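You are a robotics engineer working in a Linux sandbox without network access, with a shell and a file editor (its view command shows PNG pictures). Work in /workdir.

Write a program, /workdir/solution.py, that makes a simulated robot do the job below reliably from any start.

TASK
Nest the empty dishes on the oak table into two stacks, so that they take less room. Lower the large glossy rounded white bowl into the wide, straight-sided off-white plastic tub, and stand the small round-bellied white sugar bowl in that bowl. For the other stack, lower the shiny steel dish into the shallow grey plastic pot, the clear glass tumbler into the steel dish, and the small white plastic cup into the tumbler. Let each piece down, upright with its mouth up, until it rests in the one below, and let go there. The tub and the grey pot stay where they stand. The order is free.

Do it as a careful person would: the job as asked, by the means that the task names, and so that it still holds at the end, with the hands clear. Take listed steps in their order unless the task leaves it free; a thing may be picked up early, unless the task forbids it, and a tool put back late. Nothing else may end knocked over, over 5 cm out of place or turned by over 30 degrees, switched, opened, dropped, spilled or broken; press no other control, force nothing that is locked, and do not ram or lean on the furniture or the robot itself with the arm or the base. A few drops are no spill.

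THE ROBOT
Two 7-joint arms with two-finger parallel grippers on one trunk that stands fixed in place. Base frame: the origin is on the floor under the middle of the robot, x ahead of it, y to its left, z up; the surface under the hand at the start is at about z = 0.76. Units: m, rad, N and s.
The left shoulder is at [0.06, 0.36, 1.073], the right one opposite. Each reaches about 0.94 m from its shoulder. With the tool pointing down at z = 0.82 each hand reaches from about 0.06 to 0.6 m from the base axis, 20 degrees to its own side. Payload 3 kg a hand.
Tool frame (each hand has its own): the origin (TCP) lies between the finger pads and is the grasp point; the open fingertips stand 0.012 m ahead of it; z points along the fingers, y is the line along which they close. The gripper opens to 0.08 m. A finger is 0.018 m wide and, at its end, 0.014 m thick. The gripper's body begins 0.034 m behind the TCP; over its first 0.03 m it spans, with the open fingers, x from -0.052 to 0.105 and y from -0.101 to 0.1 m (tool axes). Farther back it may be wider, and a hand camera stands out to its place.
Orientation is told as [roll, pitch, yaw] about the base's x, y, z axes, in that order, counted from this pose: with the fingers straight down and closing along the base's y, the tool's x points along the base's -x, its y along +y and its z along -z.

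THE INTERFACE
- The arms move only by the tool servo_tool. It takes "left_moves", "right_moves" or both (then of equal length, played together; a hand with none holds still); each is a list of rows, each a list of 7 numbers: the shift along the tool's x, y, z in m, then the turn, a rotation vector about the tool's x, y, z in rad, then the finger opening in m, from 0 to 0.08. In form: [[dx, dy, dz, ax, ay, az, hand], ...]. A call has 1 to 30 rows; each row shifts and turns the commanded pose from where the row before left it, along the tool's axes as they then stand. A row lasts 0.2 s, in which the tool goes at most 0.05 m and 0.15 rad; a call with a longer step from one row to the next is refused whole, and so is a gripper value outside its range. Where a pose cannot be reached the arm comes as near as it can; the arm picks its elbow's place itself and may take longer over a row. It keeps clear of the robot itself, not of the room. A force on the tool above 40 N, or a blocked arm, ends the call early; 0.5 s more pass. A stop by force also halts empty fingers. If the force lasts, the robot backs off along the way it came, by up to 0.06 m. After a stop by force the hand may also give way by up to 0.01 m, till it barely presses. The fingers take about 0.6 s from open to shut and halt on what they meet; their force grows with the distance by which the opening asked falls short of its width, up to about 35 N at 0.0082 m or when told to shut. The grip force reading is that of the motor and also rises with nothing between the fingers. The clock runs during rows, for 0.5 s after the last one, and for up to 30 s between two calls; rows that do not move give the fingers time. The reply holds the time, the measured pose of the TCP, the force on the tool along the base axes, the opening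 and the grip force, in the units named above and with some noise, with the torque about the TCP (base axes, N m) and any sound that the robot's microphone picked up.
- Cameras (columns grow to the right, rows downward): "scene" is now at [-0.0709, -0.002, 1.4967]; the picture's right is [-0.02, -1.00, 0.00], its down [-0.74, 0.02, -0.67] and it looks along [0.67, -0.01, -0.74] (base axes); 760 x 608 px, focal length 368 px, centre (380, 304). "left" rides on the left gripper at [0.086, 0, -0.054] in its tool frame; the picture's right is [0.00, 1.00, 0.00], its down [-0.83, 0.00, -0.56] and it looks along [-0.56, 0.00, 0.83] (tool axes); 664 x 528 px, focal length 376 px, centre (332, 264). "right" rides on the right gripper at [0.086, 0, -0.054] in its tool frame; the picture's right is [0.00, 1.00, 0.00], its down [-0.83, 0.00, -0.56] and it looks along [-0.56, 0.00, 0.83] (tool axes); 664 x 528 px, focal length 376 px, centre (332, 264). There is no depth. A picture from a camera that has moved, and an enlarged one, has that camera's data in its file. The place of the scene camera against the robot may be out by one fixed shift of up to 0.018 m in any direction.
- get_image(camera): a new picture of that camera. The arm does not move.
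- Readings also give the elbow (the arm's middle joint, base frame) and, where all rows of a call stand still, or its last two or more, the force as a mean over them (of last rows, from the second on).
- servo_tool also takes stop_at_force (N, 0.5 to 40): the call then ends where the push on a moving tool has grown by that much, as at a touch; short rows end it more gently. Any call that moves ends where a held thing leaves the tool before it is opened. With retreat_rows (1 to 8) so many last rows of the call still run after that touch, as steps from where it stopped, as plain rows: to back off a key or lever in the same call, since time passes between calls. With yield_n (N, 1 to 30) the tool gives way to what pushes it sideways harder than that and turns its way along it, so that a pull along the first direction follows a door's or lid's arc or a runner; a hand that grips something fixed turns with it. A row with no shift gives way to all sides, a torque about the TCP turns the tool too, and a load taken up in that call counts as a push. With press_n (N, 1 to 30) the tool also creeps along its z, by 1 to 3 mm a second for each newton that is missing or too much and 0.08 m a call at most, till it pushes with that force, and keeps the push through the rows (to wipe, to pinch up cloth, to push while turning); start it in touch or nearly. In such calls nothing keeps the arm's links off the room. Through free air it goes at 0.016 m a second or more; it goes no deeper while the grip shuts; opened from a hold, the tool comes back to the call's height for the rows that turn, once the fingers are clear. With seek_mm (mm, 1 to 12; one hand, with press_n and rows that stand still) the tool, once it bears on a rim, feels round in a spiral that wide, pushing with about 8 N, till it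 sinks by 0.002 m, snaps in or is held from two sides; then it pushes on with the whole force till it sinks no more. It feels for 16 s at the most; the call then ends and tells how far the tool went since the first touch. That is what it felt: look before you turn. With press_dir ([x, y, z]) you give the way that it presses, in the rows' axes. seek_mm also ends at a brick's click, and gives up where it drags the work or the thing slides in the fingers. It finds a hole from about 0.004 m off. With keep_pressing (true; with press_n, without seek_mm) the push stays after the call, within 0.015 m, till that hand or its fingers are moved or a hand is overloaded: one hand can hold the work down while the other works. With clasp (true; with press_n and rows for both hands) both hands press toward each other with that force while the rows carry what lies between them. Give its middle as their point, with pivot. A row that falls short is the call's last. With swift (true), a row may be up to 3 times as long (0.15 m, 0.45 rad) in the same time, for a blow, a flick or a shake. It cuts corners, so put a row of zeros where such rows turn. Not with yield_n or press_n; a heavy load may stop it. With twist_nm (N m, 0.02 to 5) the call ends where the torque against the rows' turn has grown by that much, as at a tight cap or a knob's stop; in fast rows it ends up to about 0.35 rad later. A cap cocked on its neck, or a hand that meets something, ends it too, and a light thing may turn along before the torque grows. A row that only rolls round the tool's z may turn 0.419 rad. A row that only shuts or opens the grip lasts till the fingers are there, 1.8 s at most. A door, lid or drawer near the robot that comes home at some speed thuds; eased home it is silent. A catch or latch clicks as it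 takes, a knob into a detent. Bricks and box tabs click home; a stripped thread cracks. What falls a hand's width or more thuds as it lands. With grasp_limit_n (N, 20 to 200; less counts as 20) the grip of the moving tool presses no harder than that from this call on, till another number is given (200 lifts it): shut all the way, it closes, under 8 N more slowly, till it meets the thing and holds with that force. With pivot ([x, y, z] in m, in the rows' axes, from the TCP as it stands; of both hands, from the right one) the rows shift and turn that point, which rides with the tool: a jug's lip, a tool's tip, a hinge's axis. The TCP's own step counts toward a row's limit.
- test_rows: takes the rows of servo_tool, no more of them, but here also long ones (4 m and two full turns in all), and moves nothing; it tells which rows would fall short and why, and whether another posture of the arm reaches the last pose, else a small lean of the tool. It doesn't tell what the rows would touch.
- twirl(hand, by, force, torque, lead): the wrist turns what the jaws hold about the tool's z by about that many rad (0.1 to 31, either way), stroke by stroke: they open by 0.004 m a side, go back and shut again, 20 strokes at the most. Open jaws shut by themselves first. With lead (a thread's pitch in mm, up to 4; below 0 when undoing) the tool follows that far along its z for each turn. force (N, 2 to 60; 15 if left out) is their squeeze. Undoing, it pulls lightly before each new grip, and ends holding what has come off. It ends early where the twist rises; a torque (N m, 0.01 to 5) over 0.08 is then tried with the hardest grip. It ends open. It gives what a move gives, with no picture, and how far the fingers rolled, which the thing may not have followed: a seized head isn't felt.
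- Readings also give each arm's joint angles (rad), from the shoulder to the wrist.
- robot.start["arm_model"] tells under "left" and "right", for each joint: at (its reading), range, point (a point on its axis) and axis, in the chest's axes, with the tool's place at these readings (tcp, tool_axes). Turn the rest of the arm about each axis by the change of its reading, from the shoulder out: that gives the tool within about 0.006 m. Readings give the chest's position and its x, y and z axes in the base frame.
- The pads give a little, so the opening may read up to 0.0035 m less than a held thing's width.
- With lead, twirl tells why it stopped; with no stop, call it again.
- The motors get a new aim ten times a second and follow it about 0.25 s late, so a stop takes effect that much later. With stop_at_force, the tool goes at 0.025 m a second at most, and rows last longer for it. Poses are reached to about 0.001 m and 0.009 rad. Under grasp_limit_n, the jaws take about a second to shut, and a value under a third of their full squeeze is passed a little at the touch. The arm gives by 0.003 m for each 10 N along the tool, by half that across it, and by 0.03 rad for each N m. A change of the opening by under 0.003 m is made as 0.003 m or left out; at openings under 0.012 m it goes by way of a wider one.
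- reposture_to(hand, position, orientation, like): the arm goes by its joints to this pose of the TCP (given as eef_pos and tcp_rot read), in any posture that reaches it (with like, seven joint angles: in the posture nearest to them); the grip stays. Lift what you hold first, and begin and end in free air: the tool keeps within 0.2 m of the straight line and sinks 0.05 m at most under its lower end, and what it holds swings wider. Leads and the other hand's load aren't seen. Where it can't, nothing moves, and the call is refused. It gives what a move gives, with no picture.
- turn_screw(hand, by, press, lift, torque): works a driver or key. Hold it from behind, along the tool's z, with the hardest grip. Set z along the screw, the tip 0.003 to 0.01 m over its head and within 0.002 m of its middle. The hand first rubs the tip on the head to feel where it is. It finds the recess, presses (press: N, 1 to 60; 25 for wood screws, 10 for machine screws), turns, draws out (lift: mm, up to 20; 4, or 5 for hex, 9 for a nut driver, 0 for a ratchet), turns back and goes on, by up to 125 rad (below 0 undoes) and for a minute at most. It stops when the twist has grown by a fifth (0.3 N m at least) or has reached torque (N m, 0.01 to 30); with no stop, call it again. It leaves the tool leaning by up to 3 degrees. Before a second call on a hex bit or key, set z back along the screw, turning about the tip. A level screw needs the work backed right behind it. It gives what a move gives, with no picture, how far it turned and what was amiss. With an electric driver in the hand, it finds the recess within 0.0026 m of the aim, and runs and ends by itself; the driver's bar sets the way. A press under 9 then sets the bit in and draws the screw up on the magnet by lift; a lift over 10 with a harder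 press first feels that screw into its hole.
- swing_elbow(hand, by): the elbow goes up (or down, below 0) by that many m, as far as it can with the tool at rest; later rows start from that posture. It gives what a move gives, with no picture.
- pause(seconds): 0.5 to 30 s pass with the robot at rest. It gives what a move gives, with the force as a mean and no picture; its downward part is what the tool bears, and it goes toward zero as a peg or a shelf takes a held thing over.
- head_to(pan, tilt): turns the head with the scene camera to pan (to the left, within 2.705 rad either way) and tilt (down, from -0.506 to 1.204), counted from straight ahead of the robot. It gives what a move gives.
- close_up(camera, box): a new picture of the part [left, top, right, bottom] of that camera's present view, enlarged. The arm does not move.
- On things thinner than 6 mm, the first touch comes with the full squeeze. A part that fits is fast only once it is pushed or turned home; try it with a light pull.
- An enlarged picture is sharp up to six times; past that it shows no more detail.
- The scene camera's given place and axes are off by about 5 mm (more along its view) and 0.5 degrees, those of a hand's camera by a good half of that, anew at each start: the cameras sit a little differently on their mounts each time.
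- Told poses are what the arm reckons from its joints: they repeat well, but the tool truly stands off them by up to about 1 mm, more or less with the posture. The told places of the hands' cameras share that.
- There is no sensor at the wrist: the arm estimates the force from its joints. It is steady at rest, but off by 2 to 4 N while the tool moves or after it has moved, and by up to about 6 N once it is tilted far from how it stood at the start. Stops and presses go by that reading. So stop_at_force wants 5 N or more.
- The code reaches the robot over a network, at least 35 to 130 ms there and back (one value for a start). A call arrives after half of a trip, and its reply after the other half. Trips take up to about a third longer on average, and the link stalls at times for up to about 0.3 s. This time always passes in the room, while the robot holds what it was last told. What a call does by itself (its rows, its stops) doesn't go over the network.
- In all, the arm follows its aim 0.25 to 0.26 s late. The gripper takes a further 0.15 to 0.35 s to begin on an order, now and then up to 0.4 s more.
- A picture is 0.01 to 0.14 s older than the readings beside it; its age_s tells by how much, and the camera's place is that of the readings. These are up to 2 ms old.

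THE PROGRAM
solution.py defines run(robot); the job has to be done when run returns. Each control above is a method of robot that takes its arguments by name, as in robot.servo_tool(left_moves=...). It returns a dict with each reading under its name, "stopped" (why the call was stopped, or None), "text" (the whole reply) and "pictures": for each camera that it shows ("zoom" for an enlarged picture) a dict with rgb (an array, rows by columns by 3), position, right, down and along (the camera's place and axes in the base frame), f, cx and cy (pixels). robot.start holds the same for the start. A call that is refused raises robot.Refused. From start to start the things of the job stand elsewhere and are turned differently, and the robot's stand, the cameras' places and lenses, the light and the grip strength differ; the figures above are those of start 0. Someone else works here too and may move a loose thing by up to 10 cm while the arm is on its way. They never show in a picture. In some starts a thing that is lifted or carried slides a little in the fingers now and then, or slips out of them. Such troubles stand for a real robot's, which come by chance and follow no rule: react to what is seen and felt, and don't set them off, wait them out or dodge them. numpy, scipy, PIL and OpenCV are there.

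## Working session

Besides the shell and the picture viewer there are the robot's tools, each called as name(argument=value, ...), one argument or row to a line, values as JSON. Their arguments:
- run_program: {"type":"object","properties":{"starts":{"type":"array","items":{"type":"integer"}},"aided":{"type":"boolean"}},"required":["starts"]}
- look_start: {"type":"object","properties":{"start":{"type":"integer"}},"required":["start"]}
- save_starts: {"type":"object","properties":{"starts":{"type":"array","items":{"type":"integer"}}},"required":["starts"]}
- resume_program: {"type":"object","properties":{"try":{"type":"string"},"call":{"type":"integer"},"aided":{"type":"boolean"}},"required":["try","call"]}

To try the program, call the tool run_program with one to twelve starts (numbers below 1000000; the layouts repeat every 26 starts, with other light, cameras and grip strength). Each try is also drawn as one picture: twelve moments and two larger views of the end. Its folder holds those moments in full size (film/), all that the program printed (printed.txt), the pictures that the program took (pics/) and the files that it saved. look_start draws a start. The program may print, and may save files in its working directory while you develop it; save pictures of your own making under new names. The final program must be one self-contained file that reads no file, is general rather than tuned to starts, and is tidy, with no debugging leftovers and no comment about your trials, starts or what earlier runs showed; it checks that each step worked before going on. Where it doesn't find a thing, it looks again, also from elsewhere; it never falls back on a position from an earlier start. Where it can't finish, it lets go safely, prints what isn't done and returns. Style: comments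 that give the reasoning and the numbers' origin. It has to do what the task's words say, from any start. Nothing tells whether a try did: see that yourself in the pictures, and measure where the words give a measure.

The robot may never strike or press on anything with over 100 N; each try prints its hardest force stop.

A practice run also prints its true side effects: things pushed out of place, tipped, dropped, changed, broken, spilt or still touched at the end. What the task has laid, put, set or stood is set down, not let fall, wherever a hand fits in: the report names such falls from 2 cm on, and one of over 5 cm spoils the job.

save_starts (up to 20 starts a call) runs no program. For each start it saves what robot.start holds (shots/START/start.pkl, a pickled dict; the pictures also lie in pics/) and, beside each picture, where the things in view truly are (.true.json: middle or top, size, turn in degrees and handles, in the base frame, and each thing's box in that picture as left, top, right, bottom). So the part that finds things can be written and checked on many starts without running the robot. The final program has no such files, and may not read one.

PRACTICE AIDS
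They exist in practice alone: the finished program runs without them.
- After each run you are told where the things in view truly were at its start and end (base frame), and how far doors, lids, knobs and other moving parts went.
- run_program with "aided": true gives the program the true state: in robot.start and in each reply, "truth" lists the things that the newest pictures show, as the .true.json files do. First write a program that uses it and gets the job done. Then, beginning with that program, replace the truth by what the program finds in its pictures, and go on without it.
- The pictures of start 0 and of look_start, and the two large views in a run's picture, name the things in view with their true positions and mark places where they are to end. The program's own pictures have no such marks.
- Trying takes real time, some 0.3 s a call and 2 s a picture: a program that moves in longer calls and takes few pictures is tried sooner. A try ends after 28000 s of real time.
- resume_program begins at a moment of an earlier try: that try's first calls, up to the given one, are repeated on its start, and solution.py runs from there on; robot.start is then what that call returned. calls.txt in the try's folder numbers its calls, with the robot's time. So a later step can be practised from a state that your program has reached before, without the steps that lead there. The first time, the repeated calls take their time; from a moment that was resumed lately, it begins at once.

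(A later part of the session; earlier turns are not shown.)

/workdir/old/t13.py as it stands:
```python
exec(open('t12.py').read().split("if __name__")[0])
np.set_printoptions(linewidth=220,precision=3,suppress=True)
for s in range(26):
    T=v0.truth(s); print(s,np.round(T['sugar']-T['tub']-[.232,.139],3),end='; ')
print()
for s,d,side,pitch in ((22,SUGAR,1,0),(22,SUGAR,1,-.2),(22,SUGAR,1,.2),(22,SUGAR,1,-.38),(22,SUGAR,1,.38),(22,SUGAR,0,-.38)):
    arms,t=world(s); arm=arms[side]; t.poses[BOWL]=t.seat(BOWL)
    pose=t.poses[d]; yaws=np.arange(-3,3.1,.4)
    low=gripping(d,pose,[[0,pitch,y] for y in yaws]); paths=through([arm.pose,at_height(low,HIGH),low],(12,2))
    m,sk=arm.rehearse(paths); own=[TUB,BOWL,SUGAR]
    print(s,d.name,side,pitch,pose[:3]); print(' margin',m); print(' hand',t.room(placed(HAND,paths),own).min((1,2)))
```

run_program(
  starts=[300,301,302,303,304,305],
)

```text
start 300: the program ran to its end; ended at 362 s after 188 calls; force stops 0; side effects: none; picture: runs/025_start300/film.png
truly, at the start (base frame, m): bowl middle [0.598, -0.271, 0.805], turned 4.0 degrees; white tub top [0.529, -0.49, 0.763], turned -90.0 degrees; sugar bowl middle [0.842, 0.081, 0.792], turned 38.0 degrees; desk bowl top [0.598, -0.271, 0.764], turned 4.0 degrees; coin dish middle [0.822, 0.246, 0.778], turned -30.0 degrees; shelf lid top [0.645, -0.067, 0.764], turned 174.0 degrees; tumbler middle [0.402, 0.172, 0.806], turned -144.0 degrees; coin dish top [0.822, 0.246, 0.762], turned -30.0 degrees; plastic cup middle [0.516, 0.073, 0.805], turned 16.0 degrees; cleaner bottle middle [0.761, -0.351, 0.84], turned -80.0 degrees; silver tinsel bag middle [0.744, -0.464, 0.817]; plastic pot middle [0.645, -0.067, 0.78], turned 174.0 degrees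; big carton left flap middle [0.85, -0.576, 1.035], turned to 140.8 degrees (shut 0.0, open 260.0); screwdriver middle [0.397, -0.365, 0.768], turned -86.0 degrees; plastic tub middle [0.529, -0.49, 0.798], turned -90.0 degrees; paper sheet middle [0.393, -0.291, 0.76], its own corners [[0.31, -0.443, 0.76], [0.49, -0.435, 0.76], [0.477, -0.139, 0.764], [0.297, -0.146, 0.76]], 100% lying open
truly, at the end (base frame, m): bowl middle [0.529, -0.49, 0.824], turned 12.0 degrees; sugar bowl middle [0.529, -0.491, 0.815], turned 50.0 degrees; desk bowl top [0.529, -0.491, 0.782], turned 12.0 degrees; coin dish middle [0.645, -0.067, 0.782], turned -29.0 degrees; shelf lid top [0.646, -0.067, 0.764], turned 174.0 degrees; tumbler middle [0.645, -0.069, 0.814], turned -144.0 degrees; coin dish top [0.645, -0.067, 0.766], turned -29.0 degrees; plastic cup middle [0.644, -0.07, 0.825], turned 17.0 degrees; shelf tumbler top [0.645, -0.069, 0.78], turned -144.0 degrees; plastic tub middle [0.529, -0.49, 0.798], turned -91.0 degrees; screwdriver middle [0.397, -0.365, 0.768], turned -86.0 degrees; paper sheet middle [0.393, -0.291, 0.76], its own corners [[0.31, -0.443, 0.76], [0.49, -0.435, 0.76], [0.476, -0.139, 0.764], [0.296, -0.147, 0.76]], 100% lying open
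truly, parts that move: big carton left flap turns from 0 (shut) to 260 (open) degrees: 140.8 at the start, 140.8 to 140.8 on the way, 140.8 at the end

start 301: the program ran to its end; ended at 387 s after 213 calls; force stops 0; side effects: none; picture: runs/025_start301/film.png
truly, at the start (base frame, m): bowl middle [0.493, -0.13, 0.805], turned 6.0 degrees; white tub top [0.429, -0.34, 0.763], turned -90.0 degrees; sugar bowl middle [0.812, -0.002, 0.792], turned -174.0 degrees; desk bowl top [0.493, -0.13, 0.764], turned 6.0 degrees; coin dish middle [0.618, 0.337, 0.778], turned 32.0 degrees; shelf lid top [0.612, 0.137, 0.764], turned 164.0 degrees; tumbler middle [0.443, 0.308, 0.806], turned -82.0 degrees; coin dish top [0.618, 0.337, 0.762], turned 32.0 degrees; plastic cup middle [0.281, 0.122, 0.805], turned 169.0 degrees; shelf tumbler top [0.443, 0.308, 0.772], turned -82.0 degrees; cleaner bottle middle [0.661, -0.201, 0.84], turned -80.0 degrees; silver tinsel bag middle [0.644, -0.314, 0.817]; big carton left flap middle [0.75, -0.426, 1.035], turned to 140.8 degrees (shut 0.0, open 260.0); plastic tub middle [0.429, -0.34, 0.798], turned -90.0 degrees; screwdriver middle [0.297, -0.215, 0.768], turned -86.0 degrees; plastic pot middle [0.612, 0.137, 0.78], turned 164.0 degrees
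truly, at the end (base frame, m): bowl middle [0.429, -0.34, 0.824], turned -11.0 degrees; white tub top [0.429, -0.34, 0.763], turned -88.0 degrees; sugar bowl middle [0.429, -0.339, 0.815], turned -174.0 degrees; desk bowl top [0.43, -0.341, 0.783], turned -11.0 degrees; coin dish middle [0.61, 0.137, 0.782], turned 26.0 degrees; shelf lid top [0.61, 0.136, 0.764], turned 162.0 degrees; tumbler middle [0.612, 0.137, 0.814], turned -82.0 degrees; coin dish top [0.61, 0.137, 0.766], turned 26.0 degrees; plastic cup middle [0.612, 0.136, 0.825], turned -180.0 degrees; shelf tumbler top [0.612, 0.137, 0.78], turned -82.0 degrees; big carton left flap middle [0.75, -0.426, 1.035], turned to 140.8 degrees (shut 0.0, open 260.0); small speaker middle [0.57, -0.408, 0.815], turned -90.0 degrees; plastic tub middle [0.429, -0.34, 0.798], turned -88.0 degrees; silver tinsel bag middle [0.644, -0.314, 0.817]
truly, parts that move: big carton left flap turns from 0 (shut) to 260 (open) degrees: 140.8 at the start, 140.8 to 140.8 on the way, 140.8 at the end

start 302: the program ran to its end; ended at 496 s after 260 calls; force stops 0; side effects: none; picture: runs/025_start302/film.png
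truly, at the start (base frame, m): bowl middle [0.512, -0.185, 0.805], turned 2.0 degrees; white tub top [0.429, -0.39, 0.763], turned -90.0 degrees; sugar bowl middle [0.796, 0.021, 0.792], turned 162.0 degrees; desk bowl top [0.512, -0.185, 0.764], turned 2.0 degrees; coin dish middle [0.658, 0.212, 0.778], turned 164.0 degrees; shelf lid top [0.531, -0.013, 0.764], turned 85.0 degrees; tumbler middle [0.478, 0.297, 0.806], turned 125.0 degrees; coin dish top [0.658, 0.212, 0.762], turned 164.0 degrees; plastic cup middle [0.376, 0.105, 0.805], turned -148.0 degrees; shelf tumbler top [0.478, 0.297, 0.772], turned 125.0 degrees; cleaner bottle middle [0.661, -0.251, 0.84], turned -80.0 degrees; silver tinsel bag middle [0.644, -0.364, 0.817]; plastic pot middle [0.531, -0.013, 0.78], turned 85.0 degrees; big carton left flap middle [0.75, -0.476, 1.035], turned to 140.8 degrees (shut 0.0, open 260.0); glue bottle middle [0.941, -0.151, 0.81], turned -90.0 degrees; pompom bag middle [0.915, -0.265, 0.81]
truly, at the end (base frame, m): bowl middle [0.429, -0.389, 0.824], turned -13.0 degrees; white tub top [0.429, -0.389, 0.763], turned -90.0 degrees; sugar bowl middle [0.426, -0.388, 0.815], turned 173.0 degrees; desk bowl top [0.43, -0.389, 0.783], turned -13.0 degrees; coin dish middle [0.53, -0.013, 0.782], turned 164.0 degrees; shelf lid top [0.531, -0.013, 0.764], turned 85.0 degrees; tumbler middle [0.531, -0.013, 0.814], turned 125.0 degrees; coin dish top [0.53, -0.013, 0.766], turned 164.0 degrees; plastic cup middle [0.53, -0.015, 0.825], turned -141.0 degrees; shelf tumbler top [0.531, -0.013, 0.78], turned 125.0 degrees; big carton left flap middle [0.75, -0.476, 1.035], turned to 140.8 degrees (shut 0.0, open 260.0); plastic tub middle [0.429, -0.389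, 0.798], turned -90.0 degrees; small speaker middle [0.57, -0.458, 0.815], turned -90.0 degrees; silver tinsel bag middle [0.644, -0.364, 0.817]; screwdriver middle [0.298, -0.265, 0.768], turned -86.0 degrees
truly, parts that move: big carton left flap turns from 0 (shut) to 260 (open) degrees: 140.8 at the start, 140.8 to 140.8 on the way, 140.8 at the end
Looking again: the bowl isn't where it was.
Looking again: the left hand was stopped: stopped in row 8 (left hand): the held thing left the tool; the commanded pose is now the measured one.

start 303: the program ran to its end; ended at 761 s after 396 calls; force stops 0; side effects: none; picture: runs/025_start303/film.png
truly, at the start (base frame, m): bowl middle [0.55, -0.13, 0.805], turned -90.0 degrees; white tub top [0.479, -0.39, 0.763], turned -90.0 degrees; sugar bowl middle [0.89, -0.103, 0.792], turned -155.0 degrees; desk bowl top [0.55, -0.13, 0.764], turned -90.0 degrees; coin dish middle [0.648, 0.264, 0.778], turned -112.0 degrees; shelf lid top [0.447, 0.187, 0.764], turned -29.0 degrees; tumbler middle [0.493, 0.375, 0.806], turned -165.0 degrees; coin dish top [0.648, 0.264, 0.762], turned -112.0 degrees; plastic cup middle [0.576, 0.048, 0.805], turned -141.0 degrees; shelf tumbler top [0.493, 0.375, 0.772], turned -165.0 degrees; plastic pot middle [0.447, 0.187, 0.78], turned -29.0 degrees; cleaner bottle middle [0.711, -0.251, 0.84], turned -80.0 degrees; big carton left flap middle [0.8, -0.476, 1.035], turned to 140.8 degrees (shut 0.0, open 260.0); silver tinsel bag middle [0.694, -0.364, 0.817]
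truly, at the end (base frame, m): bowl middle [0.478, -0.39, 0.824], turned -116.0 degrees; white tub top [0.478, -0.39, 0.763], turned -90.0 degrees; sugar bowl middle [0.743, 0.004, 0.792], turned -113.0 degrees; desk bowl top [0.479, -0.39, 0.783], turned -116.0 degrees; coin dish middle [0.448, 0.187, 0.782], turned -111.0 degrees; tumbler middle [0.447, 0.186, 0.814], turned -165.0 degrees; plastic cup middle [0.447, 0.186, 0.825], turned -141.0 degrees; plastic tub middle [0.478, -0.39, 0.798], turned -90.0 degrees; small speaker middle [0.62, -0.458, 0.815], turned -90.0 degrees; big carton left flap middle [0.8, -0.476, 1.035], turned to 140.8 degrees (shut 0.0, open 260.0); screwdriver middle [0.347, -0.265, 0.768], turned -86.0 degrees
truly, parts that move: big carton left flap turns from 0 (shut) to 260 (open) degrees: 140.8 at the start, 140.8 to 140.8 on the way, 140.8 at the end
Looking again: the bowl isn't where it was.
Looking again: the bowl isn't where it was.
Looking again: the bowl isn't where it was.
Looking again: the bowl isn't where it was.
Looking again: the bowl isn't where it was.
Not done: the sugar bowl isn't in the bowl.

start 304: the program ran to its end; ended at 342 s after 176 calls; force stops 0; side effects: none; picture: runs/025_start304/film.png
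truly, at the start (base frame, m): bowl middle [0.65, -0.18, 0.805], turned -90.0 degrees; white tub top [0.579, -0.44, 0.763], turned -90.0 degrees; sugar bowl middle [0.797, 0.011, 0.792], turned -177.0 degrees; desk bowl top [0.65, -0.18, 0.764], turned -90.0 degrees; coin dish middle [0.76, 0.307, 0.778], turned -160.0 degrees; shelf lid top [0.67, 0.02, 0.764], turned -90.0 degrees; tumbler middle [0.558, 0.153, 0.806], turned -78.0 degrees; coin dish top [0.76, 0.307, 0.762], turned -160.0 degrees; plastic cup middle [0.426, 0.066, 0.805], turned -101.0 degrees; shelf tumbler top [0.558, 0.153, 0.772], turned -78.0 degrees; paper sheet middle [0.443, -0.241, 0.76], its own corners [[0.36, -0.393, 0.76], [0.54, -0.385, 0.76], [0.527, -0.089, 0.764], [0.347, -0.096, 0.76]], 100% lying open; screwdriver middle [0.447, -0.315, 0.768], turned -86.0 degrees; plastic pot middle [0.67, 0.02, 0.78], turned -90.0 degrees; plastic tub middle [0.579, -0.44, 0.798], turned -90.0 degrees; cleaner bottle middle [0.811, -0.301, 0.84], turned -80.0 degrees
truly, at the end (base frame, m): bowl middle [0.579, -0.439, 0.823], turned -91.0 degrees; sugar bowl middle [0.579, -0.439, 0.815], turned -178.0 degrees; desk bowl top [0.579, -0.44, 0.782], turned -91.0 degrees; coin dish middle [0.67, 0.02, 0.782], turned 119.0 degrees; shelf lid top [0.67, 0.02, 0.764], turned -90.0 degrees; tumbler middle [0.668, 0.022, 0.814], turned -77.0 degrees; coin dish top [0.67, 0.02, 0.766], turned 119.0 degrees; plastic cup middle [0.665, 0.02, 0.825], turned -82.0 degrees; shelf tumbler top [0.668, 0.022, 0.78], turned -77.0 degrees; plastic tub middle [0.579, -0.439, 0.798], turned -91.0 degrees; screwdriver middle [0.447, -0.315, 0.768], turned -86.0 degrees
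truly, parts that move: big carton left flap turns from 0 (shut) to 260 (open) degrees: 140.8 at the start, 140.8 to 140.8 on the way, 140.8 at the end

start 305: the program ran to its end; ended at 438 s after 235 calls; force stops 0; side effects: none; picture: runs/025_start305/film.png
truly, at the start (base frame, m): bowl middle [0.674, -0.151, 0.805], turned -95.0 degrees; white tub top [0.479, -0.44, 0.763], turned -90.0 degrees; sugar bowl middle [0.885, 0.035, 0.792], turned 127.0 degrees; desk bowl top [0.674, -0.151, 0.764], turned -95.0 degrees; coin dish middle [0.582, 0.32, 0.778], turned 110.0 degrees; shelf lid top [0.708, 0.102, 0.764], turned -172.0 degrees; tumbler middle [0.326, 0.226, 0.806], turned 44.0 degrees; coin dish top [0.582, 0.32, 0.762], turned 110.0 degrees; plastic cup middle [0.446, 0.025, 0.805], turned 45.0 degrees; cleaner bottle middle [0.711, -0.301, 0.84], turned -80.0 degrees; paper sheet middle [0.343, -0.241, 0.76], its own corners [[0.26, -0.393, 0.76], [0.44, -0.385, 0.76], [0.427, -0.089, 0.764], [0.247, -0.096, 0.76]], 100% lying open; plastic pot middle [0.708, 0.102, 0.78], turned -172.0 degrees; screwdriver middle [0.348, -0.315, 0.768], turned -86.0 degrees; silver tinsel bag middle [0.694, -0.414, 0.817]
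truly, at the end (base frame, m): bowl middle [0.48, -0.439, 0.824], turned -115.0 degrees; white tub top [0.48, -0.439, 0.763], turned -89.0 degrees; sugar bowl middle [0.485, -0.439, 0.815], turned 136.0 degrees; desk bowl top [0.48, -0.439, 0.782], turned -115.0 degrees; coin dish middle [0.708, 0.104, 0.782], turned 112.0 degrees; shelf lid top [0.709, 0.102, 0.764], turned -172.0 degrees; tumbler middle [0.706, 0.102, 0.814], turned 32.0 degrees; coin dish top [0.708, 0.104, 0.766], turned 112.0 degrees; plastic cup middle [0.702, 0.103, 0.825], turned 28.0 degrees; shelf tumbler top [0.706, 0.102, 0.78], turned 32.0 degrees; plastic tub middle [0.48, -0.439, 0.798], turned -89.0 degrees; small speaker middle [0.62, -0.508, 0.815], turned -90.0 degrees; screwdriver middle [0.348, -0.315, 0.768], turned -86.0 degrees; big carton left flap middle [0.8, -0.526, 1.035], turned to 140.8 degrees (shut 0.0, open 260.0)
truly, parts that move: big carton left flap turns from 0 (shut) to 260 (open) degrees: 140.8 at the start, 140.8 to 140.8 on the way, 140.8 at the end
Looking again: the right hand was stopped: stopped in row 10 (right hand): the held thing left the tool; the commanded pose is now the measured one.
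```

```bash
cd /workdir; ls runs/025_start303 | head -80; grep -v "  move" runs/025_start303/log.txt | cut -c1-200 | head -130
```

```text
c029_bowl.pkl
c031_bowl.pkl
c036_held_bowl.pkl
c037_tub.pkl
c044_seat_bowl.pkl
c063_sugar.pkl
c065_sugar.pkl
c070_held_sugar.pkl
c083_sugar.pkl
c085_sugar.pkl
c090_held_sugar.pkl
c091_bowl.pkl
c125_steel.pkl
c127_steel.pkl
c132_held_steel.pkl
c133_grey.pkl
c140_seat_steel.pkl
c147_tumbler.pkl
c149_tumbler.pkl
c154_held_tumbler.pkl
c155_steel.pkl
c163_seat_tumbler.pkl
c170_cup.pkl
c172_cup.pkl
c177_held_cup.pkl
c178_tumbler.pkl
c185_seat_cup.pkl
c192_sugar.pkl
c194_sugar.pkl
c199_held_sugar.pkl
c200_bowl.pkl
c235_sugar.pkl
c237_sugar.pkl
c242_held_sugar.pkl
c243_bowl.pkl
c277_sugar.pkl
c279_sugar.pkl
c284_held_sugar.pkl
c285_bowl.pkl
c319_sugar.pkl
c321_sugar.pkl
c326_held_sugar.pkl
c327_bowl.pkl
calls.txt
film
film.png
log.txt
map1.pkl
map2.pkl
map3.pkl
map4.pkl
map5.pkl
map6.pkl
map7.pkl
map8.pkl
pics
printed.txt
solution.py
[24 36s] survey {'scene': [5, 7, 6, -1, 8, 6], 'left': [-5, -1, 0, 0, 2, -2], 'right': [1, -2, 3, -5, 2, -4]} nested [] missing []
[24 36s]     bowl [ 0.5504 -0.1309  0.85  ] 
[24 36s]     sugar bowl [ 0.8898 -0.1043  0.825 ] 
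[24 36s]     tub [ 0.4797 -0.3902  0.835 ] 
[24 36s]     grey pot [0.4472 0.1859 0.8   ] 
[24 36s]     steel dish [0.6484 0.2626 0.7955] 
[24 36s]     cup [0.5762 0.0462 0.85  ] 
[24 36s]     tumbler [0.4935 0.3737 0.852 ] 
[25 36s] ROUTE bowl left [-0.135  0.     0.6  ] 0.2 lift 0.860 cost 0.07 None 1.3s [-0.019 -0.51  -0.168  2.279 -0.115  1.609 -0.141]
[26 48s]   grip 0.04 -> 0.04 0.1 F [-1.0, 3.2, -0.5]
[29 53s]   confirm bowl 1 sup 0.57 shown 1.00 d [1.1 0.7 2.5 0.  0. ]  
[31 58s]   confirm bowl 1 sup 0.48 shown 0.46 d [0.7 0.6 3.1 0.  0. ]  
[33 61s]   grip 0.0 -> 0.004 42.5 F [-2.7, 0.6, -0.7]
[36 66s]   held bowl sup 0.38 d [-4.8 -0.9 -0.   6.6  7.1] 
[36 66s]   held bowl sup 0.39 d [-5.1 -0.4  1.1  0.8  8.3] 
[37 66s]   confirm tub 1 sup 0.37 shown 0.38 d [ 0.6 -1.   0.   0.   0. ]  
[42 77s]   grip 0.04 -> 0.04 0.1 F [-3.5, -0.3, 0.9]
[44 79s]   seat bowl sup 0.52 d [-1.   0.6  4.7 -5.5 -3.2] 
[44 79s]   seat bowl sup 0.53 d [ -2.1   0.8   4.3  -9.8 -23.7] 
[59 86s] ROUTE sugar bowl right [ 0.   -0.55 -0.2 ] 0.4 lift 0.785 cost 1.68 [0.74  0.01  0.825 0.    0.   ] 13.5s [ 0.054 -0.504 -0.229  2.267 -0.143  1.616 -0.127]
[60 102s]   grip 0.016 -> 0.0161 0.0 F [0.3, 0.2, 0.8]
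[63 107s]   confirm sugar bowl 1 sup 0.55 shown 0.58 d [ 0.7  1.2 -1.6  0.   0. ]  
[65 113s]   confirm sugar bowl 1 sup 0.35 shown 1.00 d [ 0.2  0.3 -3.   0.   0. ]  
[67 120s]   grip 0.045 -> 0.0387 0.1 F [0.8, -1.7, 2.1]
[70 124s]   held sugar bowl sup 0.48 d [ -1.1   0.5  -3.3 -31.7  -9.6] 
[70 124s]   held sugar bowl sup 0.48 d [ -1.1   0.6  -3.2 -25.8 -10.3] 
[75 132s]   grip 0.016 -> 0.0161 0.0 F [-1.0, 0.1, -0.5]
[79 140s] ROUTE sugar bowl right [ 0.   0.  -0.8] -0.8 lift 0.900 cost 0.37 None 0.9s [-0.12  -0.496 -0.086  2.272 -0.086  1.604 -0.185]
[80 142s]   grip 0.016 -> 0.0161 0.1 F [1.1, 1.0, -0.3]
[83 147s]   confirm sugar bowl 1 sup 0.54 shown 1.00 d [ 0.7 -0.9 -1.3  0.   0. ]  
[85 153s]   confirm sugar bowl 1 sup 0.44 shown 0.69 d [-0.4  0.4 -1.6  0.   0. ]  
[87 161s]   grip 0.045 -> 0.0394 0.1 F [0.4, 0.2, -1.2]
[90 168s]   held sugar bowl sup 0.44 d [  1.3   0.7  -1.6 -20.9 -14.4] 
[90 168s]   held sugar bowl sup 0.44 d [  1.3   1.   -1.5 -25.6 -12.6] 
[91 168s]   confirm bowl 1 sup 0.21 shown 0.62 d [ 0.6 -1.   0.   0.   0. ]  NO
[97 189s]   grip 0.016 -> 0.0155 0.1 F [0.2, 1.1, -0.3]
>>> Looking again: the bowl isn't where it was.
[120 226s]   confirm sugar bowl 9 sup 0.48 shown 0.00 d [ 0.7 -5.4  0.9  5.1  4.8]  
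[120 226s]   confirm bowl 9 sup 0.52 shown 0.00 d [-1.   0.4 -4.9 -4.1 -9.6]  
[120 226s]   confirm cup 9 sup 0.45 shown 0.00 d [-0.2  0.7  1.  -3.2 -3.1]  
[120 226s]   confirm tumbler 9 sup 0.40 shown 1.00 d [ 0.3  0.3 -0.4  1.4  1.2]  
[120 226s]   confirm steel dish 9 sup 0.48 shown 1.00 d [ 0.2  0.2 -0.3 -1.7  0.1]  
[120 226s]   confirm grey pot 9 sup 0.47 shown 1.00 d [ 0.3 -0.4 -0.1  2.1  1.7]  
[120 226s] survey {'scene': [5, 7, 6, -1, 8, 6], 'left': [-5, -1, 0, 0, 2, -2], 'right': [1, -2, 3, -5, 2, -4]} nested ['bowl'] missing []
[120 226s]     sugar bowl [0.7411 0.0041 0.825 ] 
[120 226s]     tub [ 0.4803 -0.3912  0.835 ] 
[120 226s]     grey pot [0.4476 0.1855 0.8   ] 
[120 226s]     steel dish [0.6486 0.2629 0.7955] 
[120 226s]     cup [0.5761 0.0469 0.85  ] 
[120 226s]     tumbler [0.4938 0.374  0.852 ] 
[120 226s]     bowl [ 0.4783 -0.3902  0.8727] 
[121 226s] ROUTE steel dish left [0. 0. 0.] 0.0 lift 0.825 cost 0.13 None 1.3s [-0.04  -0.496 -0.155  2.269 -0.112  1.611 -0.159]
[122 231s]   grip 0.044 -> 0.044 0.1 F [-4.4, 1.3, 1.3]
[125 235s]   confirm steel dish 1 sup 0.57 shown 1.00 d [ 1.  -0.3  1.4  0.   0. ]  
[127 242s]   confirm steel dish 1 sup 0.52 shown 0.71 d [ 1.1 -0.2  2.4  0.   0. ]  
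[129 250s]   grip 0.0685 -> 0.0635 0.1 F [-2.0, 1.3, -0.4]
[132 254s]   held steel dish sup 0.46 d [-0.2 -0.4  2.2  5.1 -3.7] 
[132 254s]   held steel dish sup 0.47 d [-0.6 -0.7  2.7  3.7  4.4] 
[133 254s]   confirm grey pot 1 sup 0.45 shown 0.47 d [2.4 0.8 0.  0.  0. ]  
[138 263s]   grip 0.044 -> 0.0437 0.0 F [-2.6, 0.2, -1.2]
[140 266s]   seat steel dish sup 0.50 d [-0.1 -0.9 -0.3 -0.4 -4.9] 
[140 266s]   seat steel dish sup 0.51 d [ -0.1  -1.   -0.7  12.6 -16.8] 
[143 270s] ROUTE tumbler left [0. 0. 0.] 0.0 lift 0.825 cost 0.17 None 1.2s [ 0.073 -0.508 -0.239  2.267 -0.148  1.625 -0.108]
[144 272s]   grip 0.02 -> 0.0198 0.0 F [-3.3, -0.1, -1.7]
[147 276s]   confirm tumbler 1 sup 0.49 shown 1.00 d [0.8 0.1 1.6 0.  0. ]  
[149 281s]   confirm tumbler 1 sup 0.47 shown 0.67 d [ 1.  -0.1  1.5  0.   0. ]  
[151 288s]   grip 0.05 -> 0.0434 0.1 F [-0.6, 2.4, 0.2]
[154 293s]   held tumbler sup 0.48 d [  0.4   0.2   1.8   4.5 -10.4] 
[154 293s]   held tumbler sup 0.50 d [  0.1   0.1   2.3   6.8 -12.1] 
[155 293s]   confirm steel dish 1 sup 0.53 shown 0.62 d [0.1 0.2 0.  0.  0. ]  
[161 303s]   grip 0.02 -> 0.0201 0.0 F [-0.6, 0.3, -0.8]
[163 305s]   seat tumbler sup 0.51 d [-1.3 -0.2  3.  -1.3 -8.9] 
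[163 305s]   seat tumbler sup 0.52 d [ -1.5  -0.3   2.9  -1.7 -28.9] 
[166 309s] ROUTE cup right [0. 0. 0.] 0.0 lift 0.885 cost 0.00 None 1.2s [-0.08  -0.497 -0.122  2.272 -0.096  1.609 -0.175]
[167 312s]   grip 0.013 -> 0.0127 0.0 F [0.3, 0.4, 1.0]
[170 317s]   confirm cup 1 sup 0.44 shown 1.00 d [-0.6  1.5 -1.3  0.   0. ]  
[172 322s]   confirm cup 1 sup 0.46 shown 0.67 d [ 0.3 -0.2 -2.2  0.   0. ]  
[174 329s]   grip 0.036 -> 0.0307 0.0 F [-0.9, 0.8, 1.3]
[177 334s]   held cup sup 0.38 d [-1.2  0.4 -0.4  7.2  5.1] 
[177 334s]   held cup sup 0.39 d [ -2.    0.3  -2.   12.9 -14.6] 
[178 334s]   confirm tumbler 1 sup 0.46 shown 0.64 d [-2.7  0.5  0.   0.   0. ]  
[183 345s]   grip 0.013 -> 0.0127 0.0 F [1.1, 0.6, -0.3]
[185 347s]   seat cup sup 0.45 d [ 0.7 -0.   0.1  0.4 -3. ] 
[185 347s]   seat cup sup 0.45 d [  0.9   0.1  -0.4   7.3 -10.7] 
[188 353s] ROUTE sugar bowl right [0. 0. 0.] -0.4 lift 0.900 cost 0.31 None 1.2s [ 0.038 -0.501 -0.213  2.262 -0.136  1.628 -0.124]
[189 355s]   grip 0.016 -> 0.0158 0.0 F [0.9, -0.5, 0.1]
[192 361s]   confirm sugar bowl 1 sup 0.52 shown 1.00 d [-0.1  0.9 -1.5  0.   0. ]  
[194 366s]   confirm sugar bowl 1 sup 0.50 shown 0.70 d [-1.2  0.3 -2.2  0.   0. ]  
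[196 374s]   grip 0.045 -> 0.0394 0.1 F [-2.0, 0.1, 0.8]
[199 381s]   held sugar bowl sup 0.43 d [  0.4   0.3  -1.9  -6.2 -11. ] 
[199 381s]   held sugar bowl sup 0.42 d [  0.2   0.   -1.8   2.3 -15.5] 
[200 381s]   confirm bowl 1 sup 0.19 shown 0.65 d [ 0.8 -1.9  0.   0.   0. ]  NO
[206 402s]   grip 0.016 -> 0.0164 0.1 F [0.5, -1.2, -0.1]
>>> Looking again: the bowl isn't where it was.
[230 440s]   confirm sugar bowl 9 sup 0.48 shown 0.51 d [ 1.5 -1.6  2.  17.5 -9.6]  
[230 440s]   confirm bowl 9 sup 0.53 shown 0.00 d [  0.2  -0.7  -4.9   4.7 -14.8]  
[230 440s]   confirm cup 9 sup 0.39 shown 1.00 d [ 0.1 -1.4  3.4  0.5 -2.7]  
[230 440s] survey {'scene': [5, 7, 6, -1, 8, 6], 'left': [-5, -1, 0, 0, 2, -2], 'right': [1, -2, 3, -5, 2, -4]} nested ['steel dish', 'cup', 'bowl', 'tumbler'] missing []
[230 440s]     sugar bowl [0.7413 0.0037 0.825 ] 
[230 440s]     tub [ 0.4803 -0.3912  0.835 ] 
[230 440s]     grey pot [0.4499 0.1862 0.8   ] 
[230 440s]     bowl [ 0.4785 -0.3909  0.8727] 
[230 440s]     steel dish [0.4499 0.1856 0.7995] 
[230 440s]     tumbler [0.4459 0.1859 0.858 ] 
[230 440s]     cup [0.4467 0.1845 0.868 ] 
[231 440s] ROUTE sugar bowl right [0. 0. 0.] -0.4 lift 0.900 cost 0.32 None 1.2s [ 0.054 -0.501 -0.225  2.26  -0.145  1.623 -0.124]
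[232 444s]   grip 0.016 -> 0.0164 0.1 F [-0.2, 0.2, 0.8]
[235 449s]   confirm sugar bowl 1 sup 0.52 shown 1.00 d [ 0.4  1.7 -0.5  0.   0. ]  
[237 455s]   confirm sugar bowl 1 sup 0.50 shown 0.69 d [-1.3  0.4 -1.7  0.   0. ]  
[239 463s]   grip 0.045 -> 0.0394 0.2 F [0.1, -0.3, -0.6]
[242 470s]   held sugar bowl sup 0.43 d [  0.2   0.4  -2.  -11.8  -9.2] 
[242 470s]   held sugar bowl sup 0.43 d [  0.4   0.4  -2.2 -21.1 -10.9] 
[243 470s]   confirm bowl 1 sup 0.20 shown 0.64 d [ 0.7 -1.2  0.   0.   0. ]  NO
[249 491s]   grip 0.016 -> 0.0155 0.1 F [-0.2, -0.6, 1.3]
>>> Looking again: the bowl isn't where it was.
[272 527s]   confirm sugar bowl 9 sup 0.49 shown 0.74 d [ 2.3 -1.9  0.3  9.4 -6.1]  
[272 527s]   confirm bowl 9 sup 0.53 shown 0.00 d [ -0.1   0.3  -4.8   4.4 -20.4]  
[272 527s]   confirm cup 9 sup 0.43 shown 1.00 d [ 0.5  0.5  3.4  1.  -0.4]  
[272 527s] survey {'scene': [5, 7, 6, -1, 8, 6], 'left': [-5, -1, 0, 0, 2, -2], 'right': [1, -2, 3, -5, 2, -4]} nested ['steel dish', 'cup', 'bowl', 'tumbler'] missing []
[272 527s]     sugar bowl [0.7427 0.0039 0.825 ] 
[272 527s]     tub [ 0.4803 -0.3912  0.835 ] 
[272 527s]     grey pot [0.4499 0.1862 0.8   ] 
[272 527s]     bowl [ 0.4785 -0.3907  0.8727] 
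[272 527s]     steel dish [0.4499 0.1856 0.7995] 
[272 527s]     tumbler [0.4459 0.1859 0.858 ] 
[272 527s]     cup [0.4472 0.185  0.868 ] 
[273 527s] ROUTE sugar bowl right [0. 0. 0.] -0.4 lift 0.900 cost 0.33 None 1.1s [ 0.054 -0.51  -0.229  2.271 -0.143  1.614 -0.119]
[274 530s]   grip 0.016 -> 0.0155 0.0 F [0.9, -0.8, -0.4]
[277 536s]   confirm sugar bowl 1 sup 0.52 shown 1.00 d [0.2 1.3 0.  0.  0. ]  
[279 542s]   confirm sugar bowl 1 sup 0.51 shown 0.70 d [-1.5  0.1 -1.8  0.   0. ]  
```

```bash
cd /workdir && cat dev/t13.py; for s in 300 301 302 304 305; do echo $s; grep -A0 "confirm \(bowl\|tub\|grey pot\|steel dish\|tumbler\) 1 " runs/025_start$s/log.txt | cut -c1-120; done
```

```text
import sys; sys.path.insert(0,'/workdir/dev')
from cv import *
np.set_printoptions(precision=1,suppress=True)
T=[]; import os; K=float(os.environ.get('K',1))
for f in sys.argv[2:]:
    v,c=loadc(f,K); d=BY[c['dish']]; t=time.time()
    p=fit([v],d,c['guess'],np.array(c['doubt']),c['body']); t=time.time()-t
    e=''
    if c['truth']: e=(p[:3]-lean_of(p)@UP*d.height/2-c['truth'][0]['centre'])*1e3, c['truth'][0]['tilt']
    print(f[-22:],'sup %.2f n %d'%(support([v],d,p,c['body']),v.agreement(d,p[None],c['body'])[1].sum()),'tilt',np.degrees(p[3:]),e,'%.2fs'%t)
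    im=draw(v,d,p,c['body'],1.2/K); cv2.putText(im,f[-24:],(2,14),0,.5,(255,255,0)); T.append(im)
grid(T,int(sys.argv[1]),'/workdir/pics/a.png')
300
[30 54s]   confirm bowl 1 sup 0.56 shown 1.00 d [ 0.7 -0.1 -1.   0.   0. ]  
--
[32 59s]   confirm bowl 1 sup 0.53 shown 0.46 d [-0.2 -0.1 -0.   0.   0. ]  
--
[38 67s]   confirm tub 1 sup 0.41 shown 0.38 d [ 0.2 -0.7  0.   0.   0. ]  
--
[92 177s]   confirm bowl 1 sup 0.55 shown 0.65 d [ 0.5 -0.4  0.   0.   0. ]  
--
[106 203s]   confirm steel dish 1 sup 0.55 shown 1.00 d [ 1.   1.3 -0.5  0.   0. ]  
--
[108 210s]   confirm steel dish 1 sup 0.51 shown 0.73 d [ 0.4  0.6 -0.4  0.   0. ]  
--
[114 224s]   confirm grey pot 1 sup 0.54 shown 0.48 d [0.8 0.2 0.  0.  0. ]  
--
[128 249s]   confirm tumbler 1 sup 0.52 shown 1.00 d [ 1.1  1.4 -1.4  0.   0. ]  
--
[130 254s]   confirm tumbler 1 sup 0.50 shown 0.69 d [-0.1  0.3 -2.1  0.   0. ]  
--
[136 268s]   confirm steel dish 1 sup 0.40 shown 0.65 d [0.8 0.6 0.  0.  0. ]  
--
[159 313s]   confirm tumbler 1 sup 0.47 shown 0.64 d [ 0.  -0.3  0.   0.   0. ]  
301
[31 57s]   confirm bowl 1 sup 0.57 shown 1.00 d [-0.6 -0.1  1.   0.   0. ]  
--
[33 62s]   confirm bowl 1 sup 0.50 shown 0.45 d [ 0.1 -0.5  2.   0.   0. ]  
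--
[39 70s]   confirm tub 1 sup 0.38 shown 0.38 d [-0.8 -0.4  0.   0.   0. ]  
--
[116 203s]   confirm bowl 1 sup 0.35 shown 0.65 d [-0.7  1.9  0.   0.   0. ]  
--
[130 228s]   confirm steel dish 1 sup 0.53 shown 1.00 d [-0.2  0.1  1.2  0.   0. ]  
--
[132 235s]   confirm steel dish 1 sup 0.52 shown 0.71 d [ 0.1 -0.2  1.2  0.   0. ]  
--
[138 247s]   confirm grey pot 1 sup 0.45 shown 0.48 d [-0.3 -0.7  0.   0.   0. ]  
--
[152 273s]   confirm tumbler 1 sup 0.51 shown 1.00 d [ 1.  -0.2 -0.6  0.   0. ]  
--
[154 278s]   confirm tumbler 1 sup 0.48 shown 0.70 d [-0.2  0.1 -1.3  0.   0. ]  
--
[160 290s]   confirm steel dish 1 sup 0.46 shown 0.60 d [2.3 0.3 0.  0.  0. ]  
--
[182 335s]   confirm tumbler 1 sup 0.48 shown 0.62 d [-0.3  0.8  0.   0.   0. ]  
302
[29 55s]   confirm bowl 1 sup 0.56 shown 1.00 d [-1.4  0.4  0.   0.   0. ]  
--
[31 60s]   confirm bowl 1 sup -0.01 shown 0.46 d [ 2.4 -0.2  0.3  0.   0. ]  NO
--
[59 111s]   confirm steel dish 1 sup 0.49 shown 0.90 d [-0.7 -0.  -0.1  0.   0. ]  
--
[61 118s]   confirm steel dish 1 sup 0.52 shown 0.75 d [0.2 0.6 0.6 0.  0. ]  
--
[67 131s]   confirm grey pot 1 sup 0.46 shown 0.58 d [-1.1 -0.2  0.   0.   0. ]  
--
[81 155s]   confirm tumbler 1 sup 0.51 shown 1.00 d [-1.  -0.2  0.2  0.   0. ]  
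--
[83 160s]   confirm tumbler 1 sup 0.48 shown 0.69 d [ 0.2  0.  -0.4  0.   0. ]  
--
[89 173s]   confirm steel dish 1 sup 0.47 shown 0.60 d [0.2 0.4 0.  0.  0. ]  
--
[112 218s]   confirm tumbler 1 sup 0.47 shown 0.63 d [ 0.7 -1.4  0.   0.   0. ]  
--
[127 247s]   confirm bowl 1 sup 0.56 shown 1.00 d [-0.6  1.3  0.3  0.   0. ]  
--
[129 252s]   confirm bowl 1 sup 0.51 shown 0.46 d [0.  0.3 1.1 0.  0. ]  
--
[162 309s]   confirm bowl 1 sup 0.58 shown 1.00 d [-0.5 -0.4  0.2  0.   0. ]  
--
[164 314s]   confirm bowl 1 sup 0.48 shown 0.44 d [0.2 0.6 1.3 0.  0. ]  
--
[170 323s]   confirm tub 1 sup 0.42 shown 0.40 d [-1.3  1.   0.   0.   0. ]  
--
[231 448s]   confirm bowl 1 sup 0.49 shown 0.67 d [ 0.5 -1.   0.   0.   0. ]  
304
[29 54s]   confirm bowl 1 sup 0.58 shown 1.00 d [ 0.3 -0.3  0.5  0.   0. ]  
--
[31 59s]   confirm bowl 1 sup 0.51 shown 0.44 d [-0.  -0.5  1.1  0.   0. ]  
--
[37 68s]   confirm tub 1 sup 0.41 shown 0.38 d [ 0.3 -0.8  0.   0.   0. ]  
--
[81 161s]   confirm bowl 1 sup 0.50 shown 0.65 d [ 0.2 -0.4  0.   0.   0. ]  
--
[95 188s]   confirm steel dish 1 sup 0.54 shown 0.95 d [-0.3 -0.3  0.2  0.   0. ]  
--
[97 195s]   confirm steel dish 1 sup 0.47 shown 0.75 d [ 0.  -0.9  0.1  0.   0. ]  
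--
[103 208s]   confirm grey pot 1 sup 0.54 shown 0.56 d [-0.6 -0.5  0.   0.   0. ]  
--
[117 232s]   confirm tumbler 1 sup 0.50 shown 1.00 d [-1.4 -0.3  0.2  0.   0. ]  
--
[119 237s]   confirm tumbler 1 sup 0.47 shown 0.69 d [-0.4 -0.2 -0.6  0.   0. ]  
--
[125 249s]   confirm steel dish 1 sup 0.42 shown 0.62 d [-1. -0.  0.  0.  0.]  
--
[147 292s]   confirm tumbler 1 sup 0.49 shown 0.65 d [0.5 0.  0.  0.  0. ]  
305
[29 53s]   confirm bowl 1 sup 0.57 shown 1.00 d [-0.6 -0.7 -0.8  0.   0. ]  
--
[31 58s]   confirm bowl 1 sup 0.52 shown 0.44 d [-0.9 -0.  -0.4  0.   0. ]  
--
[63 113s]   confirm steel dish 1 sup 0.47 shown 1.00 d [-0.3  0.1  1.1  0.   0. ]  
--
[65 120s]   confirm steel dish 1 sup 0.51 shown 0.72 d [-0.5 -0.6  0.7  0.   0. ]  
--
[71 132s]   confirm grey pot 1 sup 0.48 shown 0.58 d [-0.8  0.3  0.   0.   0. ]  
--
[86 160s]   confirm tumbler 1 sup 0.48 shown 1.00 d [-0.4 -2.3 -1.   0.   0. ]  
--
[88 165s]   confirm tumbler 1 sup 0.43 shown 0.74 d [ 0.  -0.2 -1.6  0.   0. ]  
--
[94 178s]   confirm steel dish 1 sup 0.44 shown 0.67 d [-0.3 -2.1  0.   0.   0. ]  
--
[116 221s]   confirm tumbler 1 sup 0.49 shown 0.62 d [-0.1  1.5  0.   0.   0. ]  
--
[130 247s]   confirm bowl 1 sup 0.60 shown 1.00 d [ 0.8 -0.2 -1.1  0.   0. ]  
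--
[132 252s]   confirm bowl 1 sup 0.51 shown 0.43 d [-0.4 -0.7 -0.6  0.   0. ]  
--
[138 262s]   confirm tub 1 sup 0.41 shown 0.42 d [-1.4 -0.7  0.   0.   0. ]  
--
[206 391s]   confirm bowl 1 sup 0.52 shown 0.67 d [-0.5 -0.1  0.   0.   0. ]  
```

```bash
cd /workdir && cat dev/cv.py; python dev/t13.py 2 runs/025_start303/c091_bowl.pkl runs/025_start303/c200_bowl.pkl runs/025_start303/c044_seat_bowl.pkl runs/025_start301/c116_bowl.pkl
```

```text
import sys,time,pickle,glob; sys.path.insert(0,'/workdir/dev')
exec(''.join(open(f'/workdir/dev/{f}.py').read() for f in ('p1_head','p2_vision')))
BY={d.name:d for d in DISHES}
def loadc(f,k=1.0):
    c=pickle.load(open(f,'rb')); a=c['axes']
    v=View(dict(rgb=c['rgb'],position=c['place'],right=a[:,0],down=a[:,1],along=a[:,2],f=c['focal'],cx=c['centre'][0]+.5,cy=c['centre'][1]+.5),c['mount'],(),k); v.seen=cv2.erode(cv2.resize(c['seen'].astype(np.float32),v.tones.shape[1::-1],interpolation=cv2.INTER_NEAREST),np.ones((3,3)) if k<1 else np.ones((1,1)),borderValue=0)
    return v,c
def draw(v,d,pose,body=True,k=1.6):
    im=cv2.resize((v.rgb[...,::-1]*(0.55+0.45*v.seen[...,None])).astype(np.uint8),None,fx=k,fy=k)
    px,_=v.trace(d,pose[None],body); ag,_=v.agreement(d,pose[None],body)
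    for q,a in zip(px[0],ag[0]): cv2.circle(im,tuple(np.round(np.clip((q+.5)*k,-1e4,1e4)).astype(int)),1,(0,255,0) if a>.3 else (0,0,255),-1)
    return im
def grid(tiles,cols,out):
    tiles=[cv2.resize(t,tiles[0].shape[1::-1]) for t in tiles]
    while len(tiles)%cols: tiles.append(tiles[0]*0)
    cv2.imwrite(out,np.vstack([np.hstack(tiles[i:i+cols]) for i in range(0,len(tiles),cols)]))
if __name__=='__main__':
    T=[]
    for f in sys.argv[2:]:
        v,c=loadc(f); im=draw(v,BY[c['dish']],c['pose'],c['body'],1.2); cv2.putText(im,f[-24:],(2,14),0,.5,(255,255,0)); T.append(im)
    grid(T,int(sys.argv[1]),'/workdir/pics/a.png')
start303/c091_bowl.pkl sup 0.21 n 70 tilt [0. 0.]  0.02s
start303/c200_bowl.pkl sup 0.19 n 74 tilt [0. 0.]  0.02s
303/c044_seat_bowl.pkl sup 0.53 n 81 tilt [-0.6 -1.4]  0.02s
start301/c116_bowl.pkl sup 0.35 n 71 tilt [0. 0.]  0.02s
```

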